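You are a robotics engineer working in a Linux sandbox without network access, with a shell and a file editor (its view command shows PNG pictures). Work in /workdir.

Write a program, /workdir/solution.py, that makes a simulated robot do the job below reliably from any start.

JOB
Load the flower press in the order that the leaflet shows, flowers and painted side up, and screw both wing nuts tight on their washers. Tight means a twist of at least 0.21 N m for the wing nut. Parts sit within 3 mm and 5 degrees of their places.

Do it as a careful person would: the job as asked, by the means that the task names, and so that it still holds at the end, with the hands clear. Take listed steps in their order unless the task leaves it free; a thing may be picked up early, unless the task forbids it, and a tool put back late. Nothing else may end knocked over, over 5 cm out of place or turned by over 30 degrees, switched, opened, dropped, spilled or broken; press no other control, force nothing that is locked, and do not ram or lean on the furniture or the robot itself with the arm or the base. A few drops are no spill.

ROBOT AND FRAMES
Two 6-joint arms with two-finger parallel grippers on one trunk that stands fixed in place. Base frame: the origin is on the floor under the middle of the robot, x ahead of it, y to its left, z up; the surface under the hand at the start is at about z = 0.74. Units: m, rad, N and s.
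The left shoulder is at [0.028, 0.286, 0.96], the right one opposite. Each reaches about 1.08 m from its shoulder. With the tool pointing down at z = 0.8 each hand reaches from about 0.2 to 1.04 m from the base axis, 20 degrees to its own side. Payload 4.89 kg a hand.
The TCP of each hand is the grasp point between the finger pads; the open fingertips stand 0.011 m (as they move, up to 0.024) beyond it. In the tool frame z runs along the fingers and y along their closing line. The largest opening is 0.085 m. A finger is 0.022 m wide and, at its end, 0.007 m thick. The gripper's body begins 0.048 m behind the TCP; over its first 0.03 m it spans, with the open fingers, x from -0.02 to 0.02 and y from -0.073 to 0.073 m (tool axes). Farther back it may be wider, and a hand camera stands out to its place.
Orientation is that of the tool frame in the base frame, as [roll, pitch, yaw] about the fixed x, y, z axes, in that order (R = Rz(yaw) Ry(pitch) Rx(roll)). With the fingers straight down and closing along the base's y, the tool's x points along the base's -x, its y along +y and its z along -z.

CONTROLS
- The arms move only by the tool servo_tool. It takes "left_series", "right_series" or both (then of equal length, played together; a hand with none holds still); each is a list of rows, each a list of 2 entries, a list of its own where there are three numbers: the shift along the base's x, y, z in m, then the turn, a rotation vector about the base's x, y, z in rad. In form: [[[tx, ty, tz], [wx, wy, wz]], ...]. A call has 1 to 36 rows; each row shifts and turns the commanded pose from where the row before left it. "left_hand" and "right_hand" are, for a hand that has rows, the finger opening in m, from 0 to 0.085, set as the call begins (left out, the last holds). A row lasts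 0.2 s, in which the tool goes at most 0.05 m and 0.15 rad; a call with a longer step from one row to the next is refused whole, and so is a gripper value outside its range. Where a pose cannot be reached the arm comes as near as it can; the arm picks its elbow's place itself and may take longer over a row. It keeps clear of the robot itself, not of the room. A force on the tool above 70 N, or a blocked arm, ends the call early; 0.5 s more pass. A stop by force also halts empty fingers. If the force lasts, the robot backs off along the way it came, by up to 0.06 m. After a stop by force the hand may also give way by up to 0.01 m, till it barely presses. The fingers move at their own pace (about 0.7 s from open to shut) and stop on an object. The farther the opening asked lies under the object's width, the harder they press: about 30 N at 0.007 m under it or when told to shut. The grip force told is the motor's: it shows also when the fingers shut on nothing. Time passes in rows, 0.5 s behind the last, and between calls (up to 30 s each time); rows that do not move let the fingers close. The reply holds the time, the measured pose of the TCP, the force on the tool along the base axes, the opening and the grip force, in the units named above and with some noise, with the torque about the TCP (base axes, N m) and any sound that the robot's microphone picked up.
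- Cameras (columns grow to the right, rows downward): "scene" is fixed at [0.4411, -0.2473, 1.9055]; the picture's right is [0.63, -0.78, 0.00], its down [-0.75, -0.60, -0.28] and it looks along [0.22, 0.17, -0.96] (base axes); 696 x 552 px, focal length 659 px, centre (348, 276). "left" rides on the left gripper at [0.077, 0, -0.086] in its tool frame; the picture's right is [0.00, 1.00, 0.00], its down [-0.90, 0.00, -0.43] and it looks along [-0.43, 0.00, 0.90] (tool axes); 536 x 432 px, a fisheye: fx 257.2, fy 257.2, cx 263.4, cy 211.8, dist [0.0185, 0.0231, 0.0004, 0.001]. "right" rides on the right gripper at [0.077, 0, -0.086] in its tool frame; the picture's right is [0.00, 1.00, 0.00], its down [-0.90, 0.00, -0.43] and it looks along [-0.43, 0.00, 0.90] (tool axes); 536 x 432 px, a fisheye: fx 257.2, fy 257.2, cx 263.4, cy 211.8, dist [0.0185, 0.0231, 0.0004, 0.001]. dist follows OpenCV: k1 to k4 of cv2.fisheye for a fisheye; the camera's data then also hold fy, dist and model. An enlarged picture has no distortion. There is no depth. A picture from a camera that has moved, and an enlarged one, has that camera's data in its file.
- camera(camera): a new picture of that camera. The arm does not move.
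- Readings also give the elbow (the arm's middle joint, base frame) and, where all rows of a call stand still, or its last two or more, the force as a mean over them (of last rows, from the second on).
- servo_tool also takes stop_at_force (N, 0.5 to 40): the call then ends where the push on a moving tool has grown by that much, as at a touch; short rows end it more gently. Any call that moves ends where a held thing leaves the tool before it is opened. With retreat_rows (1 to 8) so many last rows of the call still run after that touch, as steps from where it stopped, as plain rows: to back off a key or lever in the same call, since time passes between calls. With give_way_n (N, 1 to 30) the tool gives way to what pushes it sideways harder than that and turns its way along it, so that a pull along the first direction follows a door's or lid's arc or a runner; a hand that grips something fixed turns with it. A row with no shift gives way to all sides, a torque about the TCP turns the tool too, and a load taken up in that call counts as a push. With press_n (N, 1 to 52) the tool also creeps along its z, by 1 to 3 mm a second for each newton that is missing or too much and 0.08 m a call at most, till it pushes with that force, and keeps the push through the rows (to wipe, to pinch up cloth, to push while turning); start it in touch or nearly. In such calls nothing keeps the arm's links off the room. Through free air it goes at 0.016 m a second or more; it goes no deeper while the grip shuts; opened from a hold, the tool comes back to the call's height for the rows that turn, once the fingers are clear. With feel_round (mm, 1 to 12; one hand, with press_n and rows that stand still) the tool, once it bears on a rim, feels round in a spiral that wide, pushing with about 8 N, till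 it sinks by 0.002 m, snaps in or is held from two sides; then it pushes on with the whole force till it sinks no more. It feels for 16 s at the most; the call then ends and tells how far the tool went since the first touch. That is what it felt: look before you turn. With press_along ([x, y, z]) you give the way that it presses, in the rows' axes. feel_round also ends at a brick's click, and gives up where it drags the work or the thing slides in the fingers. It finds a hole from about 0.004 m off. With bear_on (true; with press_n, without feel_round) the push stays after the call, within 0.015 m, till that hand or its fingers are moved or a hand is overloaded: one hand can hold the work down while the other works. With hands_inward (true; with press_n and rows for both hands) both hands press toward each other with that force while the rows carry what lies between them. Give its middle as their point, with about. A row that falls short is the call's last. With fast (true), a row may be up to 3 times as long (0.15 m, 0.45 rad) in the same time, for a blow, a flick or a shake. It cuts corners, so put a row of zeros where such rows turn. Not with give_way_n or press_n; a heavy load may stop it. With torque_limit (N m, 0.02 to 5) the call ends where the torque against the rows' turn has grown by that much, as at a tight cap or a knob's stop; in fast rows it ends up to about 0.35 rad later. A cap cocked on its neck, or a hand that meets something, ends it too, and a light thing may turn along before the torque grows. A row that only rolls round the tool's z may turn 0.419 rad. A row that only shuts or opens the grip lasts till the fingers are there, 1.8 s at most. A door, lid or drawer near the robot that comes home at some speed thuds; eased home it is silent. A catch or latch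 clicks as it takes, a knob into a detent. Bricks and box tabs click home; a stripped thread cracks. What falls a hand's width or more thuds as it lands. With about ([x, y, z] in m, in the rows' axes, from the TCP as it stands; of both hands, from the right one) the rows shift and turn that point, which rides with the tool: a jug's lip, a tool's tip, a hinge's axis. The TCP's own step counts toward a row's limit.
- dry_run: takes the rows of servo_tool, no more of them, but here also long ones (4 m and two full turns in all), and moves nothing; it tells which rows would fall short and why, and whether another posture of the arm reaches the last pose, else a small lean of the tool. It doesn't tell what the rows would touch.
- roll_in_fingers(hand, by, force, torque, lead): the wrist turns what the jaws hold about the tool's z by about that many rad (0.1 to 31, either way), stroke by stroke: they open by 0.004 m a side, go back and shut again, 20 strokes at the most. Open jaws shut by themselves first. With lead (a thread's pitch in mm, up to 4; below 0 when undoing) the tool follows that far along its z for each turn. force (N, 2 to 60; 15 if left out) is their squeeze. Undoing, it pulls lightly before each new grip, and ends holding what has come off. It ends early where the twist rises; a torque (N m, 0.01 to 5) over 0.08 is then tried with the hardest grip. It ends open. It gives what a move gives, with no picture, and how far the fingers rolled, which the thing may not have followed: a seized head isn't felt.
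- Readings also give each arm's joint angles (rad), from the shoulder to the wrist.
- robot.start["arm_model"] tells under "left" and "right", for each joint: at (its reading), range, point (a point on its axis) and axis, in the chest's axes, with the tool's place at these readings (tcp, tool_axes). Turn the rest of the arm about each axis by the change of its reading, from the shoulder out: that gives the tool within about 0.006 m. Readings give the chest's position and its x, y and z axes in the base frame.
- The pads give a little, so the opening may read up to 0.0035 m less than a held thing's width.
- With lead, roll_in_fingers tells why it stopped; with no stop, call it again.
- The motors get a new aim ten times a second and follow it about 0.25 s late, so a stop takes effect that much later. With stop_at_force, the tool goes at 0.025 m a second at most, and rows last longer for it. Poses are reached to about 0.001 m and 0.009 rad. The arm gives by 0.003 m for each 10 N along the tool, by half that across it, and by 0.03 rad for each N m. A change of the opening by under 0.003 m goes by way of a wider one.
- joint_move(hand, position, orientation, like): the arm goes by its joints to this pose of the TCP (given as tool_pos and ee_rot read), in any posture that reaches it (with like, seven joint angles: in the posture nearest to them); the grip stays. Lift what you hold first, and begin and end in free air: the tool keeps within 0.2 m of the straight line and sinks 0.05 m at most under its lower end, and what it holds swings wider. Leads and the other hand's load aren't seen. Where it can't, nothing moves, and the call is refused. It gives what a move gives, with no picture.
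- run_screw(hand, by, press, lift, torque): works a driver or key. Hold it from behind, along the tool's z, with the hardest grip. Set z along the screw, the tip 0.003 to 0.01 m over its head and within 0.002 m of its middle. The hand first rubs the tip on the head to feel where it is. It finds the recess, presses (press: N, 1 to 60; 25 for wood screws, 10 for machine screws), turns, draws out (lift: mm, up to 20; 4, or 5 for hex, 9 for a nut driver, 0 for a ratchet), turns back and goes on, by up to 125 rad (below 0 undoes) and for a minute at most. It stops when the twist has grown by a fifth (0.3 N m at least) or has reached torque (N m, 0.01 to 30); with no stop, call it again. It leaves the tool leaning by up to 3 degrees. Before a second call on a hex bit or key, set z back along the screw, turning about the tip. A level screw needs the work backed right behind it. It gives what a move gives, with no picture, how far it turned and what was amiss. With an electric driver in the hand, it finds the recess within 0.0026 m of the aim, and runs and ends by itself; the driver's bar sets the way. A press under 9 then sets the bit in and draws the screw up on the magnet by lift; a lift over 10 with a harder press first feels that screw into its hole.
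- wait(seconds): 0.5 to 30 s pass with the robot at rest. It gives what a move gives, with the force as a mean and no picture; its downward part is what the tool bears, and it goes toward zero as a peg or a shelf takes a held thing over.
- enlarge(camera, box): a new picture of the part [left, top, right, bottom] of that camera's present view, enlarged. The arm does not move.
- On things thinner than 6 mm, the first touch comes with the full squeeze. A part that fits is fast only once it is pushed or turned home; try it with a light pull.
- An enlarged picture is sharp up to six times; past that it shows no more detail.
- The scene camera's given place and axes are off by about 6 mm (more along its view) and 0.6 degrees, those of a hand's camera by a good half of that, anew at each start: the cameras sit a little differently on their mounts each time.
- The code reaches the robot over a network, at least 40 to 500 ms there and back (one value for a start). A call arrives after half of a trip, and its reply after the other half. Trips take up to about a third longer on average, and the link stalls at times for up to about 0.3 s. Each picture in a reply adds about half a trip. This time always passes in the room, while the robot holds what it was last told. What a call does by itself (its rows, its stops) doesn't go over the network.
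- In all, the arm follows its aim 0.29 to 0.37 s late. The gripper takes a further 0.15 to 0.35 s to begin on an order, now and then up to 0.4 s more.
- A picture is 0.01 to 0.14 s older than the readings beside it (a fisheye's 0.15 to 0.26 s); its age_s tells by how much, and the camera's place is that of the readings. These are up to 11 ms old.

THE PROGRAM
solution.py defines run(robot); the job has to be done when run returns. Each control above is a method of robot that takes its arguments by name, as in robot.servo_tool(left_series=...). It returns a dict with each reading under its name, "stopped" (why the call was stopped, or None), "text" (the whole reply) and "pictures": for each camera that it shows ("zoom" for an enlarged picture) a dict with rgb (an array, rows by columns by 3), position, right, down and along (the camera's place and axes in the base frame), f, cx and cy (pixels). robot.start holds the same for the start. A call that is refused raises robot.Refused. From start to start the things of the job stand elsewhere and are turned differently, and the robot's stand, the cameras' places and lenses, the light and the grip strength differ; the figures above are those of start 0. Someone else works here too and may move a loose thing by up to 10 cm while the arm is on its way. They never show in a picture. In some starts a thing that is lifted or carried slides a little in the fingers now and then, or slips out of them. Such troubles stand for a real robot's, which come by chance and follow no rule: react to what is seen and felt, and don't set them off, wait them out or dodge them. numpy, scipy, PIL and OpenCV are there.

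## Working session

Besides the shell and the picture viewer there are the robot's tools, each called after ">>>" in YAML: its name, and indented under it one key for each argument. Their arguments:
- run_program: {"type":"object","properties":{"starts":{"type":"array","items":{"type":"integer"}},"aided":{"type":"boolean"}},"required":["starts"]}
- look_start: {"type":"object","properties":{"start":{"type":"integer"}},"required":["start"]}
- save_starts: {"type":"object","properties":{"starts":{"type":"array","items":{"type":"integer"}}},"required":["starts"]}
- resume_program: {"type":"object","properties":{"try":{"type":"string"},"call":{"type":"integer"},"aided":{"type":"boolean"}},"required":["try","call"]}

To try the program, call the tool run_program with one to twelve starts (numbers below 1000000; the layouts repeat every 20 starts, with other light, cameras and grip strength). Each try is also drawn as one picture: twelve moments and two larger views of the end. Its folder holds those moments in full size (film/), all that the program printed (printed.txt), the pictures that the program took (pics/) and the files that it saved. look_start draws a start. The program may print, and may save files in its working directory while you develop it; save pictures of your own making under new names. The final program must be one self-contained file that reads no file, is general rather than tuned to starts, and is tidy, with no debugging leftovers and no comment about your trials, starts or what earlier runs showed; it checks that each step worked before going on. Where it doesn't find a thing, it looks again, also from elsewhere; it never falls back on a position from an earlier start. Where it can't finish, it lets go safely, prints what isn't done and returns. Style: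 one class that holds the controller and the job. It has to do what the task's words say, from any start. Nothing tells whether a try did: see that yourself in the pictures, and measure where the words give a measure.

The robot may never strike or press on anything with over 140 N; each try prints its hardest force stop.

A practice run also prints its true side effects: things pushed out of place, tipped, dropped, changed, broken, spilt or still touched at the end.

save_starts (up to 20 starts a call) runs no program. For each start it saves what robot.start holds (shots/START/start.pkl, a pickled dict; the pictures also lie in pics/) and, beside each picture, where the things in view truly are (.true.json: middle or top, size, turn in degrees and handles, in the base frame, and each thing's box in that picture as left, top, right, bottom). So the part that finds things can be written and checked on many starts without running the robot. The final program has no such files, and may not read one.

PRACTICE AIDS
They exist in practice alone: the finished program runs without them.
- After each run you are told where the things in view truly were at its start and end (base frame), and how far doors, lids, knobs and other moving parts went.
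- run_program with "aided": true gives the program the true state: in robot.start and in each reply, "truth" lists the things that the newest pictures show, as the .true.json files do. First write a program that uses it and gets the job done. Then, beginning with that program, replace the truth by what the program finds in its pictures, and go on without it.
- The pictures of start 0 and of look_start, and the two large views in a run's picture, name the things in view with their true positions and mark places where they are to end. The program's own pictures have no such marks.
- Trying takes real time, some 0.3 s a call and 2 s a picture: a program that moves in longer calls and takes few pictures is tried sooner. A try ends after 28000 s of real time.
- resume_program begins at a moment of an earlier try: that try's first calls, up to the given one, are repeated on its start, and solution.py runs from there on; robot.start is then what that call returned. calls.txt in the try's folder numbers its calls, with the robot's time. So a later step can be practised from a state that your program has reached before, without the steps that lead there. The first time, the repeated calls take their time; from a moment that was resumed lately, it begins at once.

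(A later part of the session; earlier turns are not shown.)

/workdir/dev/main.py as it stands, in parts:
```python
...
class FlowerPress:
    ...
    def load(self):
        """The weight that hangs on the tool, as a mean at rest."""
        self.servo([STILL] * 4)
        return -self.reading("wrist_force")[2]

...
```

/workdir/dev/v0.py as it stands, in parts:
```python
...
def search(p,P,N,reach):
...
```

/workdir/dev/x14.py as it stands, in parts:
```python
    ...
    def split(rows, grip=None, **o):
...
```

```bash
cd /workdir; sed -n 950,1370p dev/main.py
```

```text
    def check_hold(self, width):
        if not self.grips(width):
            self.lose_hold()

    def lose_hold(self):
        self.held = None
        self.spoilt.append(self.source)
        self.trail = np.linspace(self.source[:2, 3], self.tool()[:2, 3], 20)
        raise Setback("the part has slipped out of the fingers")

    def release(self, opening):
        self.held = None
        self.grip(opening)

    def let_go(self):
        """Put what the fingers still hold back, or else down where it is; open them and lift the hand."""
        if self.held is not None:
            with suppress(Setback):
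                self.travel(shifted(self.source, (0, 0, 0.02)))
                self.settle(shifted(self.source, (0, 0, 0.016)), 0.0008)
        if self.held is not None:
            self.lower(self.source[2, 3], 0.003, 3)
        self.release(min(self.reading("width") + 0.01, 0.085))
        self.move(at_height(self.tool(), max(TRAVEL_Z, self.tool()[2, 3])), pace=0.02)

    def measure_held(self, kind):
        """See how the thing sits in the fingers; returns the view."""
        view = self.look()
        before = view["tool"] @ self.held
        if kind in LAYERS:
            self.check_hold(SHEET_SIZE[1])
            starts = slid(before, (0, -0.006, 0.006, -0.012, 0.012), (0, 0.005), (0, -0.1, 0.1))
            roll = 0.005
            if tilt_of(self.held) > 0.05:
                starts, roll = starts[:1] + tipped(view, view["tool"] @ frame(self.held[:3, 3]) @ FINGERS_DOWN), 0.05
            pose, support = best_fit(view, sheet_outline(kind), starts,
                                     [0.003, 0.0005, 0.003, roll, 0.05, 0.005], (5, 3, 2), 4)
        else:
            width, outline = (2 * WASHER_RADIUS, washer_outline) if kind == "washer" else (WING_WIDTH, held_nut_outline)
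            self.check_hold(width)
            starts, play = slid(before, (0,), (0, 0.0015, 0.003, 0.0045, 0.006), (0,)), FIXED
            if tilt_of(self.held) > 0.6:
                starts, play = slid(before, (0, -0.001, 0.001, -0.002, 0.002, -0.003, 0.003), (0,), (0,)), 0.002
            pose, support = best_fit(self.look_closely(view, before[:3, 3]), outline, starts,
                                     [play, 0.0003, 0.001, 0.005, FIXED, FIXED], (8, 5, 3), 2)
            x, _, z = (inverse(before) @ pose)[:3, 3]
            pose = before @ frame((x, 0, min(z, 0.0005)))
        self.note("held", np.round((inverse(view["tool"]) @ pose)[:3, 3] * 1000, 2), np.round(step_between(FINGERS_DOWN, inverse(view["tool"]) @ pose)[3:] * 1000), "support", round(support, 2))
        if support > (0.6 if kind in LAYERS else 0.4):
            self.held = inverse(view["tool"]) @ pose
        return view

    # ------------------------------------------------------------ the layers

    def lay_sheet(self, kind):
        self.pick_sheet(kind)
        self.thread_sheet(kind)
        self.lower(BASE_Z + self.stack + fingertip(SHEET_SIZE[1]) + 0.001 + 0.03 * tilt_of(self.held), 0.005, 6)
        self.note("down", self.reading("tool_pos"), self.reading("wrist_force"))
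        self.release(0.066)

    def pick_sheet(self, kind):
        """Grip a sheet by its middle or, if that is hemmed in, nearer to an end, which may have to be pushed clear."""
        sheet = self.find(kind, sorted(SIDE, key=lambda hand: hand != self.hand))
        for way in (-1, -1, 1, 1, 1):
            if any(self.take_sheet(kind, sheet, along) for along in (0, -0.04, 0.04, -0.07, 0.07)):
                self.right_edge = min(self.right_edge, sheet[1, 3])
                self.far_edge = max(self.far_edge, sheet[0, 3], self.base[0, 3])
                return
            self.push_along(sheet, way)
            sheet = self.measure_sheet(kind, sheet)
            if sheet is None:
                break
        raise Setback(f"the fingers cannot get round the {kind}")

    def take_sheet(self, kind, sheet, along):
        """Grip a sheet at a place along it where no grip has failed yet.

        The hand leans with the sheet, as far as the wall allows and a fingertip still gets beside the low edge.
        """
        if any(np.linalg.norm(apply(sheet, (along, 0, 0))[:2] - tool[:2, 3]) < 0.012 for tool in self.spoilt):
            return False
        pitch, roll = np.arcsin(sheet[2, :2])
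        low_edge = THICKNESS[kind] + abs(pitch) * SHEET_SIZE[0] / 2 + pitch * along
        most = min(0.6, (low_edge - 0.0012) / 0.0075)
        roll = np.clip(roll, -most, np.clip((sheet[1, 3] - self.right_edge + 0.02) / 0.3, 0, most))
        if sheet[1, 3] < self.right_edge + 0.02 and sheet[2, 3] > TRAY_REST_Z - 0.003 and tilt_of(sheet) < 0.06:
            roll = -0.11
        lean = frame(yaw=yaw_of(sheet)) @ tipping(roll, -pitch) @ frame(yaw=-yaw_of(sheet))
        return self.take(sheet, SHEET_SIZE[1], 0.06, THICKNESS[kind] + 0.0075, -0.0007, along, lean)

    def push_along(self, sheet, way):
        """Push a sheet a little way along its length, by the high corner of the other end."""
        corner = apply(sheet, (-way * (SHEET_SIZE[0] / 2 + 0.0135), np.sign(sheet[2, 1]) * 0.017, 0))
        start = tool_frame(corner + (0, 0, fingertip(0) - 0.0025), yaw_of(sheet))
        short = self.reach_down(start, (0, 0, 0.01), 0.0)
        self.advance(shifted(self.tool(), way * 0.028 * sheet[:3, 0]), 0.004, 4)
        self.note("pushed", way, round(short, 4), np.round((inverse(start) @ self.tool())[:3, 3], 4), self.reading("wrist_force"))
        self.move(shifted(self.tool(), -way * 0.002 * sheet[:3, 0] + (0, 0, 0.01)))

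    def thread_sheet(self, kind):
        """Bring the held sheet's holes over both bolts and a little way down them."""
        def place(gap, x=0.0, y=0.0):
            return facing(self.base, 0.0) @ frame((x, y, BOLT_LENGTH + gap + THICKNESS[kind]))

        for _ in range(4):
            self.carry(place(0.012, 0.005, 0.012))
            view = self.measure_held(kind)
            base = self.fit_base(covered(view, view["tool"] @ self.held), self.base, 1, reaches=(6, 3, 2))
            if base is None:
                raise Setback("the press base has moved")
            self.base = base
            self.settle(place(0.007) @ inverse(self.held), 0.0008, BOLT_X)
            short = self.lower((place(-0.008) @ inverse(self.held))[2, 3], 0.003, 4)
            sheet = self.measure_held(kind)["tool"] @ self.held
            self.note("in: short", round(short, 4))
            if max(apply(sheet, [(-BOLT_X, 0, 0), (BOLT_X, 0, 0)])[:, 2]) < place(-0.003)[2, 3]:
                return
        raise Setback(f"the {kind} does not go onto the bolts")

    def sheet_lies(self, kind, laid):
        """Whether a sheet of this kind now tops the stack; if so it is counted.

        A spacer hardly stands out from the bare base, so one that was laid there needs less proof.
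        """
        try:
            view = self.inspect(-0.06)
        except Setback:
            if laid:
                raise
            return False
        place = self.top(THICKNESS[kind])
        sheet, support = fit_outline(view, sheet_outline(kind), place, [0.002, 0.002, 0.003, 0.02, 0.02, 0.02], (5, 3, 2), parts=5)
        colour = face_colour(view, kind, place)
        self.note("placed", np.round(step_between(np.eye(4), inverse(place) @ sheet) * 1000, 1), "support", round(support, 2), "colour", round(colour, 2))
        lies = colour > 0.25 and (laid or support > 0.45 and np.linalg.norm((sheet - place)[:2, 3]) < 0.003)
        if lies:
            self.layers.append(kind)
            self.stack += THICKNESS[kind]
        return lies

    # ------------------------------------------------------------ washers and nuts

    def nearer_hands(self, end):
        return sorted(SIDE, key=lambda hand: self.stretch(self.bolt(end), hand))

    def inward(self):
        """The heading at which a tipped hand over the press leans away from its side and, far out, toward the robot."""
        return -SIDE[self.hand] * np.interp(self.base[0, 3], [0.45, 0.7], [1.6, 2.3])

    def fetch_small(self, kind, end):
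        """Find a washer or a nut, by the hand nearer to its bolt if it can; returns it and the bolt's tip."""
        thing = self.find(kind, self.nearer_hands(end))
        tip = self.measure_bolt(end)
        thing = self.measure_small(kind, thing)
        if thing is None:
            raise Setback(f"the {kind} is no longer where it was seen")
        return thing, tip

    def thread_small(self, kind, end, tip):
        """Bring the held washer or nut over a bolt's tip, feel for the hole and go down the bolt."""
        def place(gap):
            return frame(tip + (0, 0, gap + THICKNESS[kind]), yaw)

        yaw = self.inward() if tilt_of(self.held) > 0.6 else np.clip(heading_of(self.tool()), -1.5, 1.5)
        for _ in range(4):
            self.carry(place(0.009))
            if not self.board_stays(self.measure_held(kind)):
                tip = self.measure_bolt(end)
                self.carry(place(0.009))
                self.measure_held(kind)
            self.settle(place(0.004) @ inverse(self.held), 0.0006)
            down, own_weight = place(-0.0075) @ inverse(self.held), self.load()
            short = self.lower(down[2, 3], 0.003, 2.5)
            self.note("in: short", round(short, 4))
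            for beyond, rows, feel in ((0.0025, [STILL] * 6, {}), (0.0047, [STILL], {"feel_round": 2.5})):
                if short > beyond:
                    self.servo(rows, press_n=4, press_along=[0, 0, -1], **feel)
                    short = self.tool()[2, 3] - down[2, 3]
                    self.note("felt: short" if feel else "pressed: short", round(short, 4), np.round((self.tool() - down)[:2, 3] * 1000, 1), self.reading("wrist_force"))
            if short < 0.0047 and np.linalg.norm((self.tool() - down)[:2, 3]) < 0.0035 or self.holds_on(own_weight):
                return
            self.carry(place(0.009))
            tip = self.measure_bolt(end)
        raise Setback(f"the {kind} does not go onto the bolt")

    def holds_on(self, own_weight):
        """Lift the held thing a little; if it takes the press along, it is on its bolt and is set down again."""
        low = self.tool()
        self.move(shifted(low, (0, 0, 0.005)), pace=0.003)
        caught = self.load() > own_weight + 0.8
        self.note("pull", round(own_weight, 2), self.reading("wrist_force"), caught)
        if caught:
            self.lower(low[2, 3], 0.003, 4)
        return caught

    def board_stays(self, view):
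        """Whether the top board shows where it was last measured."""
        board, support = fit_outline(view, lambda eye: rectangle_sides(SHEET_SIZE), self.top(),
                                     [0.002, 0.002, 0.0005, FIXED, FIXED, 0.02], (5, 3, 2), parts=2)
        self.note("board", np.round((board - self.top())[:3, 3] * 1000, 1), "support", round(support, 2))
        return support > 0.55 and distance(board, self.top()) < 0.003

    def take_washer(self, washer):
        """Grip a washer. One that lies flat takes a steeply tipped hand, from another side at each attempt."""
        if not self.take(frame(washer[:3, 3]), 2 * WASHER_RADIUS, 0.026, 0.008, 0.0045):
            washer = frame(washer[:3, 3], -SIDE[self.hand] * (0.9, 2.1, 1.5, 2.6)[self.attempts % 4])
            short = self.reach_down(shifted(washer, (0, 0, -0.005)) @ on_corners(0.85, 0.023), (0, 0, 0.011), 0.023)
            self.note("tipped: short", round(short, 4), round(yaw_of(washer), 2))
            self.clasp(washer, 2 * WASHER_RADIUS, 0.004)

    def lay_washer(self, end):
        washer, tip = self.fetch_small("washer", end)
        self.take_washer(washer)
        self.thread_small("washer", end, tip)
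        self.lower(BASE_Z + self.stack + fingertip(0.018) + 0.001, 0.003, 6)
        self.release(0.03)

    def washer_lies(self, end, laid):
        return self.on_end("washer", end) is not None

    def take_nut(self, nut):
        """Grip a nut by its wings; far out to the side the hand leans to keep the arm off the wall. Returns the lean."""
        nut = facing(nut, 0.9 * nut[1, 3])
        lean = self.wall_lean(nut)
        slant = tilt_of(lean)
        rise, opening = 0.0005 + 0.005 * slant, 0.008 + 0.007 * slant
        if not any(self.take(nut, WING_WIDTH, opening, -rise, -0.0045, along, lean) for along in (0, -0.009, 0.009)):
            raise Setback("the fingers cannot get round the wing nut")
        self.held[:3, :3] = (tipping(-step_between(FINGERS_DOWN, self.held)[3]) @ self.held)[:3, :3]
        return slant

    def stand_on_board(self, x):
        """Set the held nut down on the top board, where it can be gripped from straight above; returns its pose."""
        yaw = yaw_of(self.tool() @ self.held) - 0.8 * SIDE[self.hand]
        place = frame(apply(self.top(THICKNESS["wing nut"]), (x, 0, 0)), yaw)
        self.carry(shifted(place, (0, 0, 0.012)))
        self.check_hold(WING_WIDTH)
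        self.lower((place @ inverse(self.held))[2, 3] - 0.006, 0.003, 2)
        self.release(0.02)
        return self.nut_at(place)

    def nut_at(self, place):
        self.trail = place[None, :2, 3]
        nut = self.measure_small("wing nut", place)
        if nut is None:
            raise Setback("the wing nut is not on the top board")
        self.trail = self.trail[:0]
        return nut

    def turn_up(self, nut, x, room):
        """Turn a fallen nut a good quarter turn toward its foot and set it down on the top board; returns its pose.

        It is gripped by the ends of its wings with the hand tipped one way, and let go with the hand tipped the other.
        Without room for that, it is only brought to the board.
        """
        ends = frame(np.r_[apply(nut, (0, 0, 0.007))[:2], TABLE_Z - 0.002], yaw_of(nut) + np.pi / 2)
        grasp, turn = ends @ on_corners(-0.55, 0.04), 1.65
        if not room or abs(yaw_of(ends)) > 2.5:
            grasp, turn = facing(ends, 0.0) @ on_corners(0.0, 0.04), 0.0
        ends[2, 3] += self.reach_down(grasp, (0, 0, TRAVEL_Z - grasp[2, 3]), 0.04)
        self.note("fallen: corner", np.round(ends[:3, 3], 4), round(yaw_of(ends), 2), turn)
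        self.clasp(ends, WING_SPAN, 0.006)
        place = frame(apply(self.top(), (x, 0, 0)), self.inward())
        goal = place @ tipping(pitch=turn) @ inverse(self.held)
        over = tool_frame(np.r_[place[:2, 3], 0.89], heading_of(goal))
        self.travel(over)
        self.move(at_height(goal, 0.89), shifted(goal, (0, 0, 0.035)))
        self.check_hold(WING_SPAN)
        short = self.lower(goal[2, 3] - 0.004, 0.003, 2.5)
        self.note("set down: short", round(short, 4), self.reading("width"))
        self.release(0.046)
        self.move(at_height(self.tool(), 0.89), over, pace=0.02)
        return self.nut_at(shifted(place, (0, 0, THICKNESS["wing nut"])))

    def start_nut(self, end):
        """Set a nut on a bolt. One that seems to stand, but whose wings the fingers have missed, is upside down."""
        nut, tip = self.fetch_small("wing nut", end)
        if nut[2, 2] > 0 and self.missed is not None and distance(nut, self.missed) < 0.005:
            nut = facing(nut, -np.pi / 2) @ tipping(np.pi)
        for moves in range(5):
            if nut[2, 2] < 0:
                nut = self.turn_up(nut, end * 0.024, moves > 0 or self.attempts % 3 < 2)
            elif self.take_nut(nut) > 0.05:
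                nut = self.stand_on_board(end * 0.032)
            else:
                self.thread_small("wing nut", end, tip)
                self.release(0.02)
                return
        raise Setback("the wing nut does not stand upright")

    def on_end(self, kind, end):
        """The washer or the nut that sits on one of the bolts, or None."""
        view = self.inspect(end * BOLT_X)
        z = self.top(THICKNESS[kind])[2, 3] if kind == "washer" else BASE_Z + BOLT_LENGTH - 0.002
        rough = at_height(self.bolt(end), z)
        thing = self.fit_small(self.look_closely(view, rough[:3, 3]), kind, rough)
        if thing is None or np.linalg.norm((thing - self.bolt(end))[:2, 3]) > 0.003 or abs(thing[2, 3] - z) > 0.012:
            return None
        return thing

    def nut_stands(self, end, laid):
        return self.on_end("wing nut", end) is not None

    # ------------------------------------------------------------ screwing

    # The fingers shut on the bolt's end, so that they make a slot for the wings, and their tips bear on the hub.

    def above_seat(self):
        """How far the fingertips stand above the hub of a nut that sits on its washer."""
        return self.tool()[2, 3] - fingertip(0) - self.top(THICKNESS["washer"] + THICKNESS["wing nut"])[2, 3]

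    def stroke(self, hard):
        """Shut the fingers and turn the nut on; returns after what angle its twist stopped the turn, or None."""
        heading = heading_of(self.tool())
        turn = STROKE_END - heading
        if hard:
            self.servo([STILL] * 4, SLOT, press_n=6)
            first = max(turn, -0.5)
            stopped = self.servo([STILL] * 7 + rolling_rows(first, 0.08) + rolling_rows(turn - first, 0.15), 0.0,
                                 press_n=HOLD_DOWN, torque_limit=TWIST)
        else:
            stopped = self.servo([STILL] * 4 + rolling_rows(turn, 0.415), SLOT, press_n=6, torque_limit=0.14)
        self.note("stroke", hard, round(self.above_seat(), 4), self.reading("tool_pos"), round(heading, 2), round(heading_of(self.tool()), 2), self.reading("width"), self.reading("wrist_force"), self.reading("wrist_torque"))
        if not -0.002 < self.above_seat() < 0.009 or self.reading("width") > 0.0112:
            raise Setback("the fingers are not on the wing nut's hub")
        return heading - heading_of(self.tool()) if "torque" in (stopped or "") else None

    def leave_wings(self, back=0.0):
        """Take back the push, open the fingers and roll them back round the wings."""
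        ease = ARM_GIVE * max(self.reading("wrist_force")[2], 0)
        if self.servo(rising_row(ease + 0.0005) + [STILL] * 3 + rolling_rows(back, 0.415), ROUND_WINGS):
            raise Setback(self.state["stopped"])

    def screw_down(self, end):
        """Run a nut down in half turns, and turn it on, the base held down, till its twist stops the hand at once."""
        if self.stretch(self.bolt(end), self.hand) > REACH - 0.03:
            self.use(self.nearer_hands(end)[0])
        nut = self.on_end("wing nut", end)
        if nut is None:
            self.start_nut(end)
            raise Setback("the wing nut had come off its bolt")
        slot = tool_frame(nut[:3, 3] + (0, 0, fingertip(0) + 0.0015), yaw_of(facing(nut, 0.1)))
        self.travel(slot, ROUND_WINGS)
        hard = self.above_seat() < 0.003
        for _ in range(30):
            self.settle(slot, 0.0007)
            turned = self.stroke(hard)
            height, hub = self.above_seat(), self.tool()[:3, 3]
            wings = heading_of(self.tool()) + max(self.reading("width") - WING_WIDTH, 0) / 0.022
            tight = hard and turned is not None and turned < 0.45
            wings += np.pi * (wings + np.pi < STROKE_START and not tight)
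            self.leave_wings(wings - heading_of(self.tool()))
            if tight:
                break
            hard = hard or turned is not None or height < 0.002
            slot = tool_frame(np.r_[slot[:2, 3], hub[2] + 0.0015], wings)
        else:
            raise Setback("the wing nut does not get tight")
        if height > 0.0015:
            raise Setback("the wing nut binds above its washer")

    # ------------------------------------------------------------ the job

    def attempt(self, act, check, subject):
        """Do a step till its check shows that it worked; returns what stood in its way, or None."""
        trouble, acted, self.spoilt = None, False, []
        for self.attempts in range(12):
            try:
                if trouble is not None:
                    self.let_go()
                    if check(subject, acted):
                        return None
                acted = False
                act(subject)
                acted = True
                if check(subject, acted):
                    return None
                trouble, acted = "the part is not in its place", False
            except (Setback, self.robot.Refused) as setback:
                trouble = setback
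            self.note("SETBACK", trouble)
        return trouble

    def steps(self):
        """Each step's name, what does it, what checks it and what it concerns."""
        for hand in ("right", "left"):
            yield f"finding the press with the {hand} hand", self.calibrate, lambda hand, done: done, hand
        for number, kind in enumerate(LAYERS, 1):
            yield f"layer {number} ({kind})", self.lay_sheet, self.sheet_lies, kind
        for number, end in enumerate((1, -1), 1):
            yield f"washer {number}", self.lay_washer, self.washer_lies, end
        for number, end in enumerate((1, -1), 1):
            yield f"setting on wing nut {number}", self.start_nut, self.nut_stands, end
        for name, end in (("tightening wing nut 2", -1), ("tightening wing nut 1", 1), ("checking wing nut 2", -1)):
            yield name, self.screw_down, lambda end, done: done, end

    def do_job(self):
        steps = list(self.steps())
        for index, (name, *step) in enumerate(steps):
            self.note("STEP", name)
            trouble = self.attempt(*step)
            if trouble is not None:
                print(f"Stopped: {trouble}. Not done: " + ", ".join(name for name, *_ in steps[index:]))
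                break
        else:
            print("The press is loaded and both wing nuts are tight.")
        for withdraw in (self.let_go, self.park):
            try:
                withdraw()
            except (Setback, self.robot.Refused) as setback:
                print(f"The hand could not withdraw as planned: {setback}")


def run(robot):
    FlowerPress(robot).do_job()
```

```bash
cd /workdir; cat dev/hooks.py; cat dev/x14.py; cat dev/lg.sh; cat dev/ed.py
```

```text
# ======================= development hooks =======================
import pickle as _pk, traceback as _tb, sys as _sys, os as _os
class _Count:
    def __init__(s, robot): s._r = robot; s.n = 0; s.start = robot.start; s.Refused = robot.Refused; s.truth = robot.start.get('truth'); s.t = robot.start['t']; s.log=None
    def __getattr__(s, name):
        f = getattr(s._r, name)
        def g(**k):
            r = f(**k); s.n += 1
            if r.get('truth'): s.truth = r['truth']
            s.t = r.get('t', s.t)
            for l in r['text'].split('\n'):
                if s.log and ('sound' in l or 'heard' in l or 'short' in l or 'thud' in l or 'crack' in l or 'click' in l): s.log('TEXT', l)
            return r
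        return g
class Dev(FlowerPress):
    def __init__(s, robot):
        s.logf = open('log.txt', 'w'); s.nv = 0
        super().__init__(_Count(robot)); s.robot.log = s.note
    def note(s, *w):
        print(f'[{s.robot.n} {s.robot.t:.0f}s v{s.nv}]', *w, file=s.logf, flush=True)
        if w[0] == 'STEP': s.checkpoint(str(s.robot.n))
    def as_view(s, picture):
        v = super().as_view(picture); s.nv += 1
        d = {k: x for k, x in v.items() if k not in ('image', 'smooth')}
        d.update(png=cv2.imencode('.png', picture['rgb'])[1], balance=s.balance[s.hand], hand=s.hand, truth=s.robot.truth, call=s.robot.n,
                 by=[f.name for f in _tb.extract_stack()[-6:-1]], base=s.base, stack=s.stack, held=s.held, mount=s.mount[s.hand])
        _pk.dump(d, open(f'v{s.nv:03d}.pkl', 'wb'))
        return v
    def checkpoint(s, name):
        _pk.dump({k: v for k, v in s.__dict__.items() if k not in ('robot', 'logf', 'state', 'nv', 'steps') and not callable(v)}, open(f'ck_{name}.pkl', 'wb'))
START = int(_os.getcwd().split('start')[-1])
RESUME = {}
def script(d): d.do_job()
class _Resumed:
    def __init__(s, robot):
        s._r = robot; s.Refused = robot.Refused
        s.start = {**_pk.load(open(f'/workdir/shots/{START % 20}/start.pkl', 'rb')), **{k: v for k, v in robot.start.items() if k != 'pictures'}}
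    def __getattr__(s, name): return getattr(s._r, name)
def truth(d, word, near=None):
    ts = [t for t in d.robot.truth or [] if word in t['name']]
    if near is not None: ts = sorted(ts, key=lambda t: np.linalg.norm(np.subtract(t['centre'][:2], near[:2])))[:1]
    return [(t['centre'], t['yaw'], t['tilt']) for t in ts]
def from_step(d, name):
    steps = list(d.steps()); i = [k for k, s in enumerate(steps) if s[0].startswith(name)][0]
    d.steps = lambda: steps[i:]
    d.do_job()
def run(robot):
    np.set_printoptions(suppress=True, linewidth=200, legacy='1.25')
    d = Dev(_Resumed(robot) if START in RESUME else robot)
    if START in RESUME: d.__dict__.update(_pk.load(open('/workdir/runs/%s/ck_%s.pkl' % RESUME[START], 'rb')))
    try:
        script(d)
    except Exception:
        d.note(_tb.format_exc()); print('EXC', _tb.format_exc()[-300:])
    d.checkpoint('end')
# practice: let washers go on the way and tip nuts over on purpose, to try the recovery code; no screwing
import random as _rd
_rng = _rd.Random(START)
def drop_on_way(d, carry, place, topple):
    servo = d.servo
    def split(rows, grip=None, **o):
        d.servo = servo
        if topple:
            servo(rows[:max(3, int(len(rows) * _rng.uniform(0.45, 0.7)))] + [STILL])
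            if distance(d.tool(), d.top()) > 0.14: d.lower(0.81, 0.004, 3)
            d.move(d.tool() @ tipping(_rng.choice((-1, 1)) * 1.1))
            d.note('DROP', d.reading('tool_pos')); d.held = None; d.grip(0.03)
            d.move(tool_frame(np.r_[d.tool()[:2, 3], 0.86], heading_of(d.tool())))
        else:
            k = _rng.randint(2, len(rows) - 3)
            servo(rows[:k]); d.note('DROP', k, len(rows), d.reading('tool_pos')); d.held = None
            servo(rows[k:k + 4], min(0.085, d.reading('width') + 0.012))
        d.lose_hold()
    d.servo = split
    carry(place)
def script(d):
    carry = d.carry
    for name, act, check, subject in list(d.steps())[:14]:
        d.note('STEP', name)
        small = 'washer' in name or 'nut' in name
        todo = [1] if small and _rng.random() < (0.5 if 'washer' in name else 0.8) else []
        dropped = bool(todo); t0 = d.robot.t; calls = [0]
        d.carry = lambda place: drop_on_way(d, carry, place, 'nut' in name) if todo and todo.pop() else carry(place)
        def act2(s):
            calls[0] += 1
            if calls[0] > 6 or d.robot.t - t0 > 450: raise Setback('harness: enough')
            act(s)
        trouble = d.attempt(act2, lambda s, laid: check(s, laid) if calls[0] <= 6 and (laid or d.robot.t - t0 < 450) else False, subject)
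        if small or calls[0] > 1: d.note('RESULT', name, 'dropped' if dropped else 'plain', 'OK' if trouble is None else 'FAIL', calls[0], round(d.robot.t - t0))
        if trouble is not None and not small: break
#!/bin/bash
# lg.sh run step [lines]: the log of one step from its DROP, short
awk -v n="STEP $2" 'index($0,n){p=1} p&&/RESULT/{print; exit} p' /workdir/runs/$1/log.txt | grep -v "settled\|stopped in row.*as much as was asked\|\] base \[.*support 1\|\] bolt \[" | sed 's/the commanded pose is now the.*\[/[/; s/stopped: stopped in row//; s/ [0-9]*s v/ v/; s/, 0.753\], 0.0//g' | cut -c1-150 | awk '/DROP/{p=1} p' | head -${3:-30}
class Ed:
    def __init__(s,f='/workdir/dev/main.py'): s.f=f; s.s=open(f).read()
    def sub(s,a,b,all=False):
        n=s.s.count(a); assert n>=1,('missing',a); assert all or n==1,('many',n,a); s.s=s.s.replace(a,b)
    def between(s,a,b,new):
        i=s.s.index(a); j=s.s.index(b,i+1); s.s=s.s[:i]+new+s.s[j:]
    def method(s,name,new):
        import re
        m=re.search(r'^    def '+name+r'\(.*?(?=^    def |^    # ---|^\S)',s.s,re.S|re.M); assert m,name
        tail='\n\n' if s.s[m.end()]!=' ' else '\n'
        s.s=s.s[:m.start()]+(new.strip('\n')+'\n'+tail if new else '')+s.s[m.end():]
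    def func(s,name,new):
        import re
        m=re.search(r'^def '+name+r'\(.*?(?=^def |^# ---|^class )',s.s,re.S|re.M); assert m,name
        s.s=s.s[:m.start()]+(new.strip('\n')+'\n\n\n' if new else '')+s.s[m.end():]
    def save(s): open(s.f,'w').write(s.s)
```

```bash
cd /workdir
grep -h RESULT runs/034_start151/log.txt; dev/lg.sh 034_start151 "setting on wing nut 1" 40; echo ----; dev/lg.sh 034_start151 "setting on wing nut 2" 40; ls runs/034_start151 | grep -v pkl
```

```text
[224 414s v71] RESULT washer 1 plain OK 1 52
[266 492s v87] RESULT washer 2 plain OK 1 78
[295 541s v98] RESULT setting on wing nut 1 plain OK 1 48
[372 690s v122] RESULT setting on wing nut 2 dropped OK 2 149
----
[313 v105] DROP [0.5973, -0.1347, 0.8105]
[315 v105] SETBACK the part has slipped out of the fingers
[320 v107] small wing nut [ 0.4164 -0.0472  0.796 ] 0.209 support 0.21
[322 v108] wing nut [([0.627, -0.164, 0.99)]
[324 v109] wing nut [([0.627, -0.165, 1.14)]
[325 v110] small wing nut [ 0.6271 -0.1634  0.7486] 1.141 support 0.34
[330 v113] wing nut [([0.627, -0.165, 1.13)]
[331 v114] small wing nut [ 0.6272 -0.1662  0.7709] 1.206 support 0.32
[334 v114] fallen: corner [ 0.6342 -0.1697  0.742 ] 2.56 0.0
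[335 v114] grip 0.0323 16.3 [0.2, 0.5, 3.1] [-0.71  0.   21.37]
[339 v114] set down: short 0.0065 0.0323
[343 v115] wing nut [([0.425, -0.085, 0.793], 0.0, 1.16), ([0.43, -0.115, 0.793], 0.0, 0.6)]
[344 v116] small wing nut [ 0.425  -0.0871  0.8009] 0.196 support 0.3
[347 v116] fallen: corner [ 0.4252 -0.0932  0.7869] 1.59 1.65
[348 v116] grip 0.0324 15.7 [0.5, 0.0, 3.2] [11.55  0.   21.18]
[352 v116] set down: short 0.0254 0.0324
[356 v117] wing nut [([0.424, -0.086, 0.793], 0.0, 1.16), ([0.43, -0.114, 0.793], 0.0, 0.61)]
[357 v118] small wing nut [ 0.4238 -0.0857  0.7939] 0.037 support 0.98
[360 v118] take depth -0.0006 along 0 lean 0.0
[361 v118] grip 0.0028 22.4 [-0.1, 0.6, 0.5] [ 0.62  0.   24.89]
[364 v120] held [ 0.61  0.   26.54] [-0. -5. -2.] support 0.5
[364 v120] board [ 0.3  0.8 -0.8] support 0.87
[367 v120] in: short 0.0005
[372 v122] small wing nut [ 0.416  -0.0473  0.8006] 0.033 support 0.98
[372 v122] RESULT setting on wing nut 2 dropped OK 2 149
calls.txt
film
film.png
log.txt
pics
printed.txt
solution.py
```

```bash
cd /workdir; grep -h RESULT runs/034_start145/log.txt; dev/lg.sh 034_start145 "setting on wing nut 1" 20; echo ----; dev/lg.sh 034_start145 "setting on wing nut 2" 20
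```

```text
[236 381s v70] RESULT washer 1 plain OK 1 41
[268 430s v82] RESULT washer 2 plain OK 1 49
[316 506s v101] RESULT setting on wing nut 1 plain OK 1 77
[599 986s v223] RESULT setting on wing nut 2 dropped FAIL 12 480
----
[360 v119] DROP [0.4342, 0.1648, 0.8101]
[361 v119] TEXT heard: thud
[362 v119] TEXT heard: thud
[362 v119] SETBACK the part has slipped out of the fingers
[367 v121] small wing nut [ 0.5079 -0.0939  0.7913] -1.466 support 0.35
[369 v122] wing nut [([0.511, 0.19, 0.55), ([0.482, -0.05, 0.51)]
[372 v123] wing nut [([0.577, -0.092, 0.793], 0.0, 0.75), ([0.645, -0.053, 0.793], 0.0, 0.54), ([0.535, -0.24, 0.52)]
[374 v124] wing nut [([0.579, -0.086, 0.793], 0.0, 0.6)]
[375 v125] small wing nut [ 0.5788 -0.0856  0.7961] -0.007 support 0.3
[378 v126] wing nut []
[381 v127] wing nut [([0.581, -0.091, 0.793], 0.0, 0.76), ([0.642, -0.06, 0.793], 0.0, 0.51)]
[383 v128] wing nut [([0.579, -0.086, 0.793], 0.0, 0.6)]
[384 v129] small wing nut [ 0.579  -0.0864  0.7964] -0.024 support 0.3
[387 v130] wing nut [([0.601, -0.07, 0.764], 0.0, 0.53)]
[390 v131] wing nut [([0.574, -0.089, 0.793], 0.0, 0.82)]
[392 v132] wing nut [([0.579, -0.086, 0.793], 0.0, 0.61)]
[393 v133] small wing nut [ 0.5783 -0.0859  0.7961] -0.011 support 0.29
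[396 v134] wing nut [([0.562, -0.078, 0.764], 0.0, 0.63), ([0.482, -0.05, 0.58), ([0.499, -0.086, 0.764], 0.0, 0.57), ([0.6, -0.073, 0.764], 0.0, 0.55
[399 v135] wing nut [([0.577, -0.085, 0.793], 0.0, 0.81), ([0.51, 0.187, 0.56), ([0.559, -0.374, 0.51)]
[401 v136] wing nut [([0.578, -0.086, 0.793], 0.0, 0.61)]
```

```bash
cd /workdir; awk '/STEP washer 1/{p=1} p' runs/034_start151/log.txt | grep -v "settled\|\] base \[.*support 1\|\] bolt \[" | cut -c1-200 | head -70; grep -n "stopped" runs/034_start151/log.txt | grep -v "as much as was asked" | cut -c1-200
```

```text
[192 362s v58] STEP washer 1
[194 366s v59] washer [([0.793, -0.313, 0.753], 0.0, 0.78), ([0.574, 0.032, 0.753], 0.0, 0.45), ([0.672, -0.565, 0.753], 0.0, 0.44), ([0.615, 0.039, 0.753], 0.0, 0.42)]
[196 370s v60] washer []
[199 377s v61] washer [([0.489, 0.061, 0.753], 0.0, 1.16), ([0.542, 0.323, 0.753], 0.0, 0.41), ([0.555, 0.036, 0.753], 0.0, 0.41)]
[201 381s v62] washer [([0.492, 0.067, 0.753], 0.0, 0.9)]
[202 381s v63] small washer [0.4911 0.067  0.7628] -0.0 support 1.0
[207 388s v66] washer [([0.491, 0.067, 0.753], 0.0, 1.05)]
[208 388s v67] small washer [0.4911 0.0669 0.7626] 0.0 support 0.99
[211 396s v67] take depth 0.0085 along 0.0 lean 0.0
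[212 398s v67] grip 0.0177 19.3 [0.3, 0.0, -1.0] [ 0.36  0.   15.23]
[215 402s v69] held [ 0.36  0.   14.85] [ 2.  3. -0.] support 0.75
[215 402s v69] board [ 0.4  1.  -0.1] support 0.95
[218 408s v69] stopped: stopped in row 4 (left hand): the force on the tool changed by as much as was asked; the c [0.443, -0.1855, 0.8095]
[218 408s v69] in: short 0.0001
[224 414s v71] small washer [ 0.4431 -0.1855  0.7872] -1.377 support 0.88
[224 414s v71] RESULT washer 1 plain OK 1 52
[224 414s v71] STEP washer 2
[227 422s v72] washer [([0.837, -0.329, 0.753], 0.0, 0.76), ([0.673, 0.049, 0.753], 0.0, 0.44), ([0.592, 0.036, 0.753], 0.0, 0.44), ([0.555, 0.03, 0.753], 0.0, 0.41)]
[229 427s v73] washer []
[232 433s v74] washer [([0.493, 0.072, 0.753], 0.0, 0.46)]
[235 440s v75] washer [([0.594, 0.036, 0.753], 0.0, 0.46), ([0.633, -0.227, 0.753], 0.0, 0.46), ([0.674, 0.049, 0.753], 0.0, 0.4)]
[238 448s v76] washer []
[241 454s v77] washer [([0.438, -0.391, 0.753], 0.0, 1.17), ([0.491, 0.063, 0.753], 0.0, 0.6), ([0.429, -0.117, 0.787], 0.0, 0.48), ([0.612, 0.039, 0.753], 0.0, 0.41)]
[243 458s v78] washer [([0.438, -0.387, 0.753], 0.0, 0.8)]
[244 458s v79] small washer [ 0.4379 -0.3872  0.7628] -0.0 support 0.98
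[249 466s v82] washer [([0.437, -0.387, 0.753], 0.0, 0.77)]
[250 466s v83] small washer [ 0.4373 -0.3875  0.7624] -0.0 support 1.0
[253 474s v83] take depth 0.0082 along 0.0 lean 0.0
[254 476s v83] grip 0.0174 19.7 [-0.1, -0.6, 0.2] [-0.2   0.   15.58]
[257 480s v85] held [-0.2   0.   15.41] [ 2.  0. -3.] support 0.87
[257 480s v85] board [ 0.   1.1 -0.6] support 0.94
[260 486s v85] in: short 0.0008
[266 492s v87] small washer [ 0.4165 -0.0475  0.7871] -1.375 support 0.81
[266 492s v87] RESULT washer 2 plain OK 1 78
[266 492s v87] STEP setting on wing nut 1
[268 497s v88] wing nut [([0.63, -0.228, 0.753], 0.0, 1.27), ([0.656, -0.166, 0.753], 0.0, 1.17), ([0.541, 0.047, 0.753], 0.0, 0.7)]
[270 501s v89] wing nut [([0.632, -0.227, 0.753], 0.0, 1.2)]
[271 501s v90] small wing nut [ 0.6318 -0.2268  0.7488] -1.099 support 0.94
[276 511s v93] wing nut [([0.632, -0.227, 0.753], 0.0, 1.39)]
[277 511s v94] small wing nut [ 0.6316 -0.2267  0.7489] -1.099 support 0.96
[281 521s v94] take depth -0.0004 along 0 lean 0.0
[282 522s v94] grip 0.003 22.0 [0.0, -0.3, -0.4] [-0.17  0.   24.64]
[285 526s v96] held [-0.18  0.   25.47] [-0. -3. -4.] support 0.92
[285 526s v96] board [ 0.3  0.1 -0.6] support 1.0
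[289 532s v96] stopped: stopped in row 4 (right hand): the force on the tool changed by as much as was asked; the  [0.4438, -0.1843, 0.8336]
[289 532s v96] in: short 0.0071
[290 534s v96] pressed: short 0.0013 [-0.1  0.7] [0.3, 0.8, 0.0]
[295 541s v98] small wing nut [ 0.4438 -0.1846  0.8007] -1.113 support 0.94
[295 541s v98] RESULT setting on wing nut 1 plain OK 1 48
[295 541s v98] STEP setting on wing nut 2
[297 544s v99] wing nut [([0.656, -0.166, 0.753], 0.0, 1.15), ([0.541, 0.048, 0.753], 0.0, 0.67)]
[299 548s v100] wing nut [([0.658, -0.163, 0.753], 0.0, 1.47)]
[300 548s v101] small wing nut [ 0.6579 -0.1636  0.7488] 0.667 support 0.92
[305 558s v104] wing nut [([0.658, -0.164, 0.753], 0.0, 1.34)]
[306 558s v105] small wing nut [ 0.6579 -0.1636  0.7488] 0.667 support 0.92
[309 569s v105] take depth -0.0004 along 0 lean 0.0
[310 571s v105] grip 0.0028 22.0 [1.3, -0.5, 0.5] [-0.34  0.   24.57]
[313 578s v105] DROP [0.5973, -0.1347, 0.8105]
[315 583s v105] SETBACK the part has slipped out of the fingers
[320 588s v107] small wing nut [ 0.4164 -0.0472  0.796 ] 0.209 support 0.21
[322 592s v108] wing nut [([0.627, -0.164, 0.753], 0.0, 0.99)]
[324 596s v109] wing nut [([0.627, -0.165, 0.753], 0.0, 1.14)]
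[325 596s v110] small wing nut [ 0.6271 -0.1634  0.7486] 1.141 support 0.34
[330 606s v113] wing nut [([0.627, -0.165, 0.753], 0.0, 1.13)]
[331 606s v114] small wing nut [ 0.6272 -0.1662  0.7709] 1.206 support 0.32
[334 618s v114] stopped: stopped in row 29 (right hand): the force on the tool changed by as much as was asked; the [0.6336, -0.1696, 0.7626]
[334 618s v114] fallen: corner [ 0.6342 -0.1697  0.742 ] 2.56 0.0
[335 620s v114] grip 0.0323 16.3 [0.2, 0.5, 3.1] [-0.71  0.   21.37]
[339 630s v114] stopped: stopped in row 14 (right hand): the force on the tool changed by as much as was asked; the [0.4249, -0.0923, 0.8089]
[339 630s v114] set down: short 0.0065 0.0323
```

View /workdir/runs/034_start151/film.png

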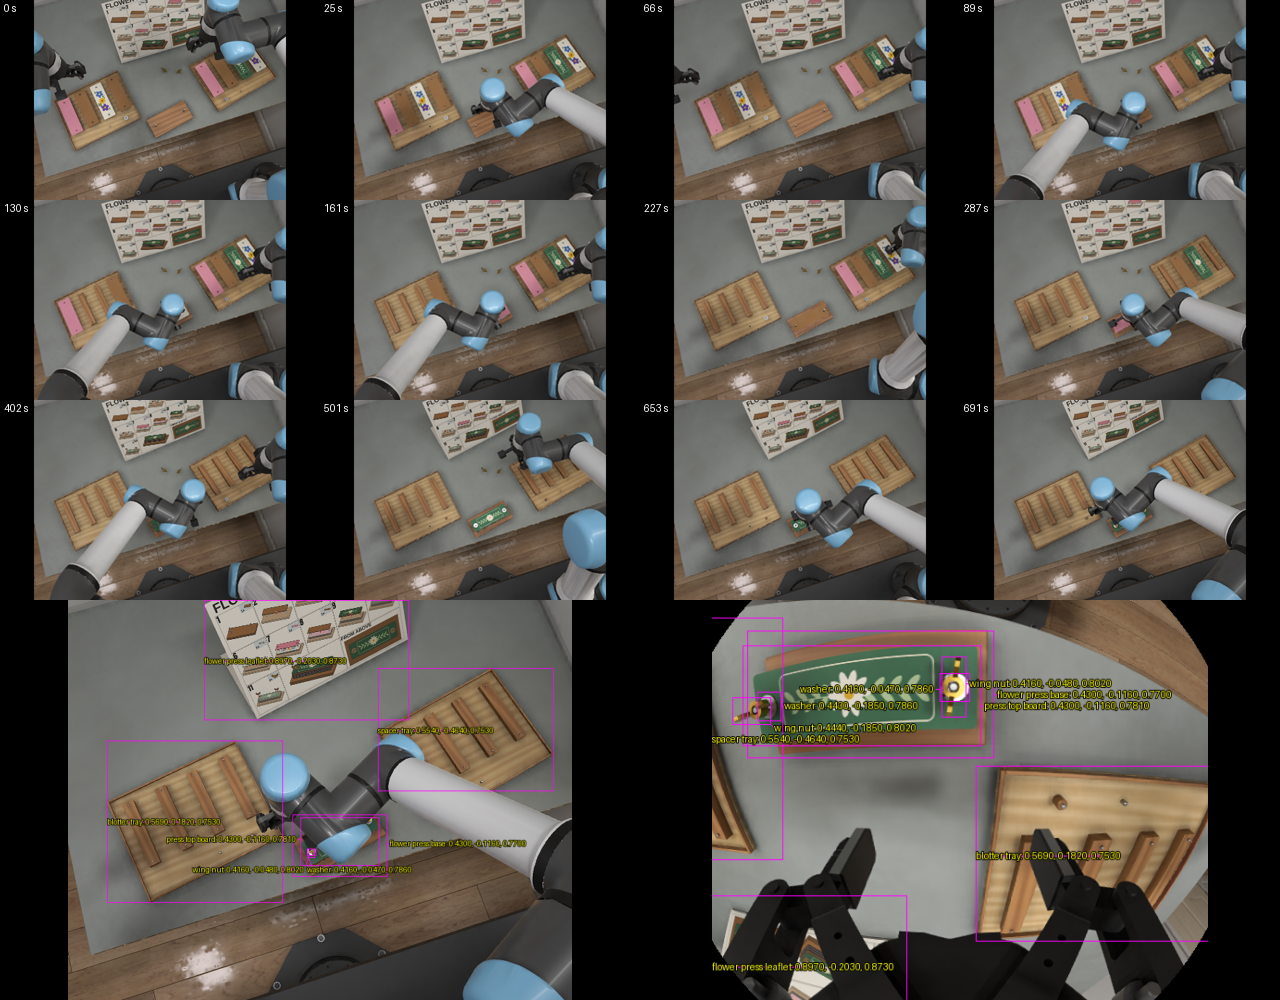

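```bash
cd /workdir; cat dev/off.py; python3 - <<'E'
import json,glob,numpy as np
for s in range(20):
    T={}
    for f in glob.glob(f'shots/{s}/pics/*.true.json'):
        d=json.load(open(f))
        d=d if isinstance(d,list) else d.get('things',d)
        for t in d:
            T[(t['name'],tuple(np.round(t['centre'],3)))]=t
    L=[t for t in T.values() if 'leaflet' in t['name']]
    sh=[t['centre'] for t in T.values() if any(k in t['name'] for k in ('blotter','spacer','board','base')) and 'tray' not in t['name']]
    nuts=[t['centre'] for t in T.values() if 'nut' in t['name']]
    wa=[t['centre'] for t in T.values() if 'washer' in t['name']]
    far=max(c[0] for c in sh)
    l=L[0] if L else None
    print(s,'far',round(far,3),'leaf',l and (l['centre'],l['size'],l['yaw'],l['tilt']),'nuts',[(round(c[0]-far,3),round(c[1],2)) for c in nuts],'wash',[round(c[0]-far,3) for c in wa])
E
```

```text
import sys,pickle,json,glob; sys.path.insert(0,'/workdir/dev')
from main import *
from PIL import Image
np.set_printoptions(suppress=True,linewidth=200,precision=4,legacy='1.25')
class Fake:
    def __init__(s,st): s.start=st
_st={}
def start_job(i):
    st=pickle.load(open(f'/workdir/shots/{i}/start.pkl','rb')); j=FlowerPress(Fake(st)); j.note=lambda *w:print('   ',*w)
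    return j,st
def lv(f):
    if not f.endswith('.pkl'): r,n=f.split(':'); f=f'/workdir/runs/{r}/v{int(n):03d}.pkl'
    d=pickle.load(open(f,'rb')); d['rgb']=cv2.imdecode(d['png'],1); d['image']=(d['rgb']*d['balance']).astype(np.float32); d['image']=d['image']/(exposure(d['image']) if d['dist'] is not None else 1); d['image']=d['image'].astype(np.float32); d['smooth']=cv2.GaussianBlur(d['image'],(0,0),0.7); d.setdefault('covers',[]); return d
def grid(ims,cols,out='/workdir/pics/m.png',w=None):
    ims=[np.clip(i,0,255).astype(np.uint8) for i in ims]; ims=[i if i.ndim==3 else np.dstack([i]*3) for i in ims]
    if w: ims=[cv2.resize(i,(w,i.shape[0]*w//i.shape[1]),interpolation=cv2.INTER_AREA if w<i.shape[1] else cv2.INTER_CUBIC) for i in ims]
    H=max(i.shape[0] for i in ims);W=max(i.shape[1] for i in ims); o=np.zeros((H*((len(ims)+cols-1)//cols),W*cols,3),np.uint8)
    for k,i in enumerate(ims): o[k//cols*H:k//cols*H+i.shape[0],k%cols*W:k%cols*W+i.shape[1]]=i
    Image.fromarray(o).save(out)
def dots(im,uv,c=(255,0,0),r=0.8):
    for p in np.atleast_2d(uv):
        if np.abs(p).max()<5000: cv2.circle(im,tuple((p*16).astype(int).tolist()),int(r*16),c,-1,cv2.LINE_AA,4)
def label(im,t): cv2.putText(im,str(t),(5,22),0,0.7,(255,255,0),2); return im
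def overlay(v,outline,pose,falling=None,r=0.9):
    im=np.clip(v['image'],0,255).astype(np.uint8); e=find_edges(v,outline,pose,2,falling)
    if e is None: return im
    px=project(v,apply(pose,e.points)); ok=e.found&(np.abs(np.sum((px-e.pixels)*e.across,1))<(0.7 if v['dist'] is not None else 1.2))
    dots(im,px[ok],(0,255,0),r); dots(im,px[~ok],(255,0,0),r); return im
0 far 0.777 leaf ([1.0, -0.016, 0.873], [0.42, 0.193, 0.265], -88.0, 0) nuts [(-0.036, 0.46), (-0.009, -0.57)] wash [-0.168, -0.177]
1 far 0.661 leaf ([0.909, -0.164, 0.873], [0.42, 0.193, 0.265], -84.0, 0) nuts [(-0.177, 0.24), (-0.18, -0.44)] wash [-0.122, -0.118]
2 far 0.687 leaf ([0.931, -0.153, 0.873], [0.42, 0.193, 0.265], -97.0, 0) nuts [(-0.231, -0.02), (0.052, -0.22)] wash [-0.147, -0.131]
3 far 0.71 leaf None nuts [(-0.167, -0.09), (-0.195, 0.05)] wash [-0.157, -0.117]
4 far 0.702 leaf None nuts [(-0.16, 0.3), (-0.136, -0.27)] wash [-0.153, -0.178]
5 far 0.655 leaf ([0.909, 0.028, 0.873], [0.42, 0.193, 0.265], -95.0, 0) nuts [(-0.231, 0.2), (-0.232, -0.28)] wash [-0.145, -0.119]
6 far 0.761 leaf None nuts [(-0.198, -0.01), (-0.197, -0.14)] wash [-0.139, -0.131]
7 far 0.667 leaf ([0.897, 0.075, 0.873], [0.42, 0.193, 0.265], -91.0, 0) nuts [(-0.225, 0.33), (-0.211, -0.03)] wash [-0.142, -0.124]
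8 far 0.763 leaf None nuts [(-0.108, -0.06), (-0.211, -0.2)] wash [-0.145, -0.172]
9 far 0.651 leaf None nuts [(0.057, 0.41), (0.03, -0.15)] wash [-0.16, -0.161]
10 far 0.608 leaf None nuts [(-0.139, -0.01), (0.001, -0.55)] wash [-0.119, -0.164]
11 far 0.61 leaf ([0.847, -0.191, 0.873], [0.42, 0.193, 0.265], -90.0, 0) nuts [(0.048, -0.16), (0.022, -0.23)] wash [-0.119, -0.172]
12 far 0.807 leaf None nuts [(-0.226, 0.0), (-0.195, 0.14)] wash [-0.132, -0.163]
13 far 0.722 leaf None nuts [(-0.061, 0.47), (-0.008, -0.06)] wash [-0.126, -0.16]
14 far 0.713 leaf None nuts [(-0.224, -0.09), (-0.14, -0.21)] wash [-0.125, -0.12]
15 far 0.755 leaf None nuts [(-0.213, -0.03), (0.019, -0.56)] wash [-0.14, -0.16]
16 far 0.753 leaf None nuts [(-0.233, 0.08), (0.003, -0.62)] wash [-0.123, -0.122]
17 far 0.703 leaf ([0.954, 0.054, 0.873], [0.42, 0.193, 0.265], -88.0, 0) nuts [(-0.218, 0.39), (-0.209, -0.27)] wash [-0.137, -0.122]
18 far 0.57 leaf ([0.865, -0.081, 0.873], [0.42, 0.193, 0.265], -87.0, 0) nuts [(-0.184, -0.01), (-0.11, -0.06)] wash [-0.119, -0.122]
19 far 0.754 leaf None nuts [(-0.212, 0.35), (-0.22, -0.12)] wash [-0.127, -0.155]
```

```bash
cd /workdir; cat > dev/t40.py <<'E'
import re,glob,ast,numpy as np
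far={0:.777,1:.661,2:.687,3:.71,4:.702,5:.655,6:.761,7:.667,8:.763,9:.651,10:.608,11:.61,12:.807,13:.722,14:.713,15:.755,16:.753,17:.703,18:.57,19:.754}
for f in sorted(glob.glob('/workdir/runs/03[0-4]_*/log.txt')+glob.glob('/workdir/runs/027_*/log.txt')):
    s=int(f.split('start')[1].split('/')[0]); L=open(f).read().split('\n')
    for i,l in enumerate(L):
        m=re.match(r'\[(\d+) \d+s v(\d+)\] (spacer|flower blotter|pink blotter|top board|washer|wing nut) (\[.*\])$',l)
        if not m: continue
        for p,yaw,sc in ast.literal_eval(m[4]):
            if p[0]>far[s%20]+0.09: print(f.split('/')[3],'v'+m[2],m[3],p,round(p[0]-far[s%20],3),sc)
E
python3 dev/t40.py | awk '$NF>0.55' | head -60; python3 dev/t40.py | wc -l; python3 dev/t40.py | grep -v "washer\|nut"
```

```text
027_start202 v57 top board [0.858, -0.256, 0.77] 0.171 0.56
027_start210 v81 washer [0.837, 0.007, 0.753] 0.229 0.57
027_start210 v83 washer [0.812, -0.099, 0.753] 0.204 0.56
027_start211 v66 washer [0.796, -0.314, 0.753] 0.186 0.65
027_start211 v81 washer [0.841, -0.33, 0.753] 0.231 0.61
031_start218 v69 washer [0.821, -0.195, 0.753] 0.251 0.73
034_start151 v59 washer [0.793, -0.313, 0.753] 0.183 0.78
034_start151 v72 washer [0.837, -0.329, 0.753] 0.227 0.76
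19
027_start201 v55 top board [0.86, -0.274, 0.77] 0.199 0.54
027_start202 v57 top board [0.858, -0.256, 0.77] 0.171 0.56
027_start207 v37 flower blotter [0.814, 0.202, 0.764] 0.147 0.4
027_start211 v44 flower blotter [0.86, -0.348, 0.764] 0.25 0.45
027_start211 v59 top board [0.782, -0.328, 0.77] 0.172 0.49
```

```bash
cd /workdir; cat > dev/t41.py <<'E'
import re,glob,ast,numpy as np,collections
S=collections.defaultdict(list);F=collections.defaultdict(list)
for f in sorted(glob.glob('/workdir/runs/03[0-4]_*/log.txt')+glob.glob('/workdir/runs/027_*/log.txt')):
    L=open(f).read().split('\n'); first=None; views=[]
    for i,l in enumerate(L):
        if 'STEP' in l: views=[]; step=l.split('STEP')[1]
        m=re.match(r'\[(\d+) \d+s v(\d+)\] (spacer|flower blotter|pink blotter|top board) (\[.*\])$',l)
        if m: views.append((m[2],m[3],ast.literal_eval(m[4])))
        m=re.search(r'\] sheet \[([^\]]*)\].*support ([\d.]+) colour ([\d.]+)',l)
        if m and float(m[2])>.68 and views:
            p=np.array(m[1].split(),float)
            for v,k,c in views:
                t=[s for q,_,s in c if np.hypot(*(q[:2]-p[:2]))<.03]
                if t: S[k].append(t[0]); break
            if len(views)>3: print(f.split('/')[3],step,[(v,[(q[:2],s) for q,_,s in c]) for v,k,c in views])
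            views=[]
for k in S: print(k,len(S[k]),np.round(np.percentile(S[k],[0,2,5,10,25,50]),2))
E
python3 dev/t41.py | cut -c1-330 | tail -30
```

```text
027_start207  layer 5 (flower blotter) [('37', [([0.814, 0.202], 0.4)]), ('38', []), ('39', [([0.666, -0.454], 0.72), ([0.486, -0.298], 0.4)]), ('40', [([0.668, -0.454], 0.76)])]
027_start210  layer 5 (flower blotter) [('37', [([0.5, -0.01], 0.4)]), ('38', []), ('39', [([0.566, -0.446], 0.68), ([0.504, -0.088], 0.42)]), ('40', [([0.564, -0.446], 0.71)])]
030_start127  layer 5 (flower blotter) [('37', [([0.474, 0.326], 0.47)]), ('38', []), ('39', [([0.67, -0.454], 0.69)]), ('40', [([0.668, -0.454], 0.73)])]
030_start131  layer 5 (flower blotter) [('38', [([0.44, 0.092], 0.46), ([0.556, -0.002], 0.42)]), ('39', []), ('40', []), ('41', [([0.6, -0.572], 0.67)]), ('42', [([0.6, -0.572], 0.74)])]
030_start133  layer 5 (flower blotter) [('41', [([0.518, 0.02], 0.41)]), ('42', []), ('43', [([0.71, -0.49], 0.69)]), ('44', [([0.71, -0.49], 0.75)])]
031_start216  layer 5 (flower blotter) [('40', []), ('41', [([0.73, -0.508], 0.54), ([0.768, 0.012], 0.41)]), ('42', [([0.752, -0.508], 0.73)]), ('43', [([0.752, -0.508], 0.73)])]
034_start144  layer 5 (flower blotter) [('41', [([0.486, 0.248], 0.43)]), ('42', []), ('43', [([0.702, -0.314], 0.73), ([0.486, -0.246], 0.42)]), ('44', [([0.702, -0.314], 0.78)])]
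spacer 144 [0.44 0.48 0.49 0.51 0.54 0.57]
flower blotter 100 [0.45 0.64 0.66 0.67 0.68 0.7 ]
pink blotter 96 [0.59 0.75 0.81 0.83 0.86 0.89]
top board 48 [0.79 0.79 0.79 0.8  0.81 0.82]
```

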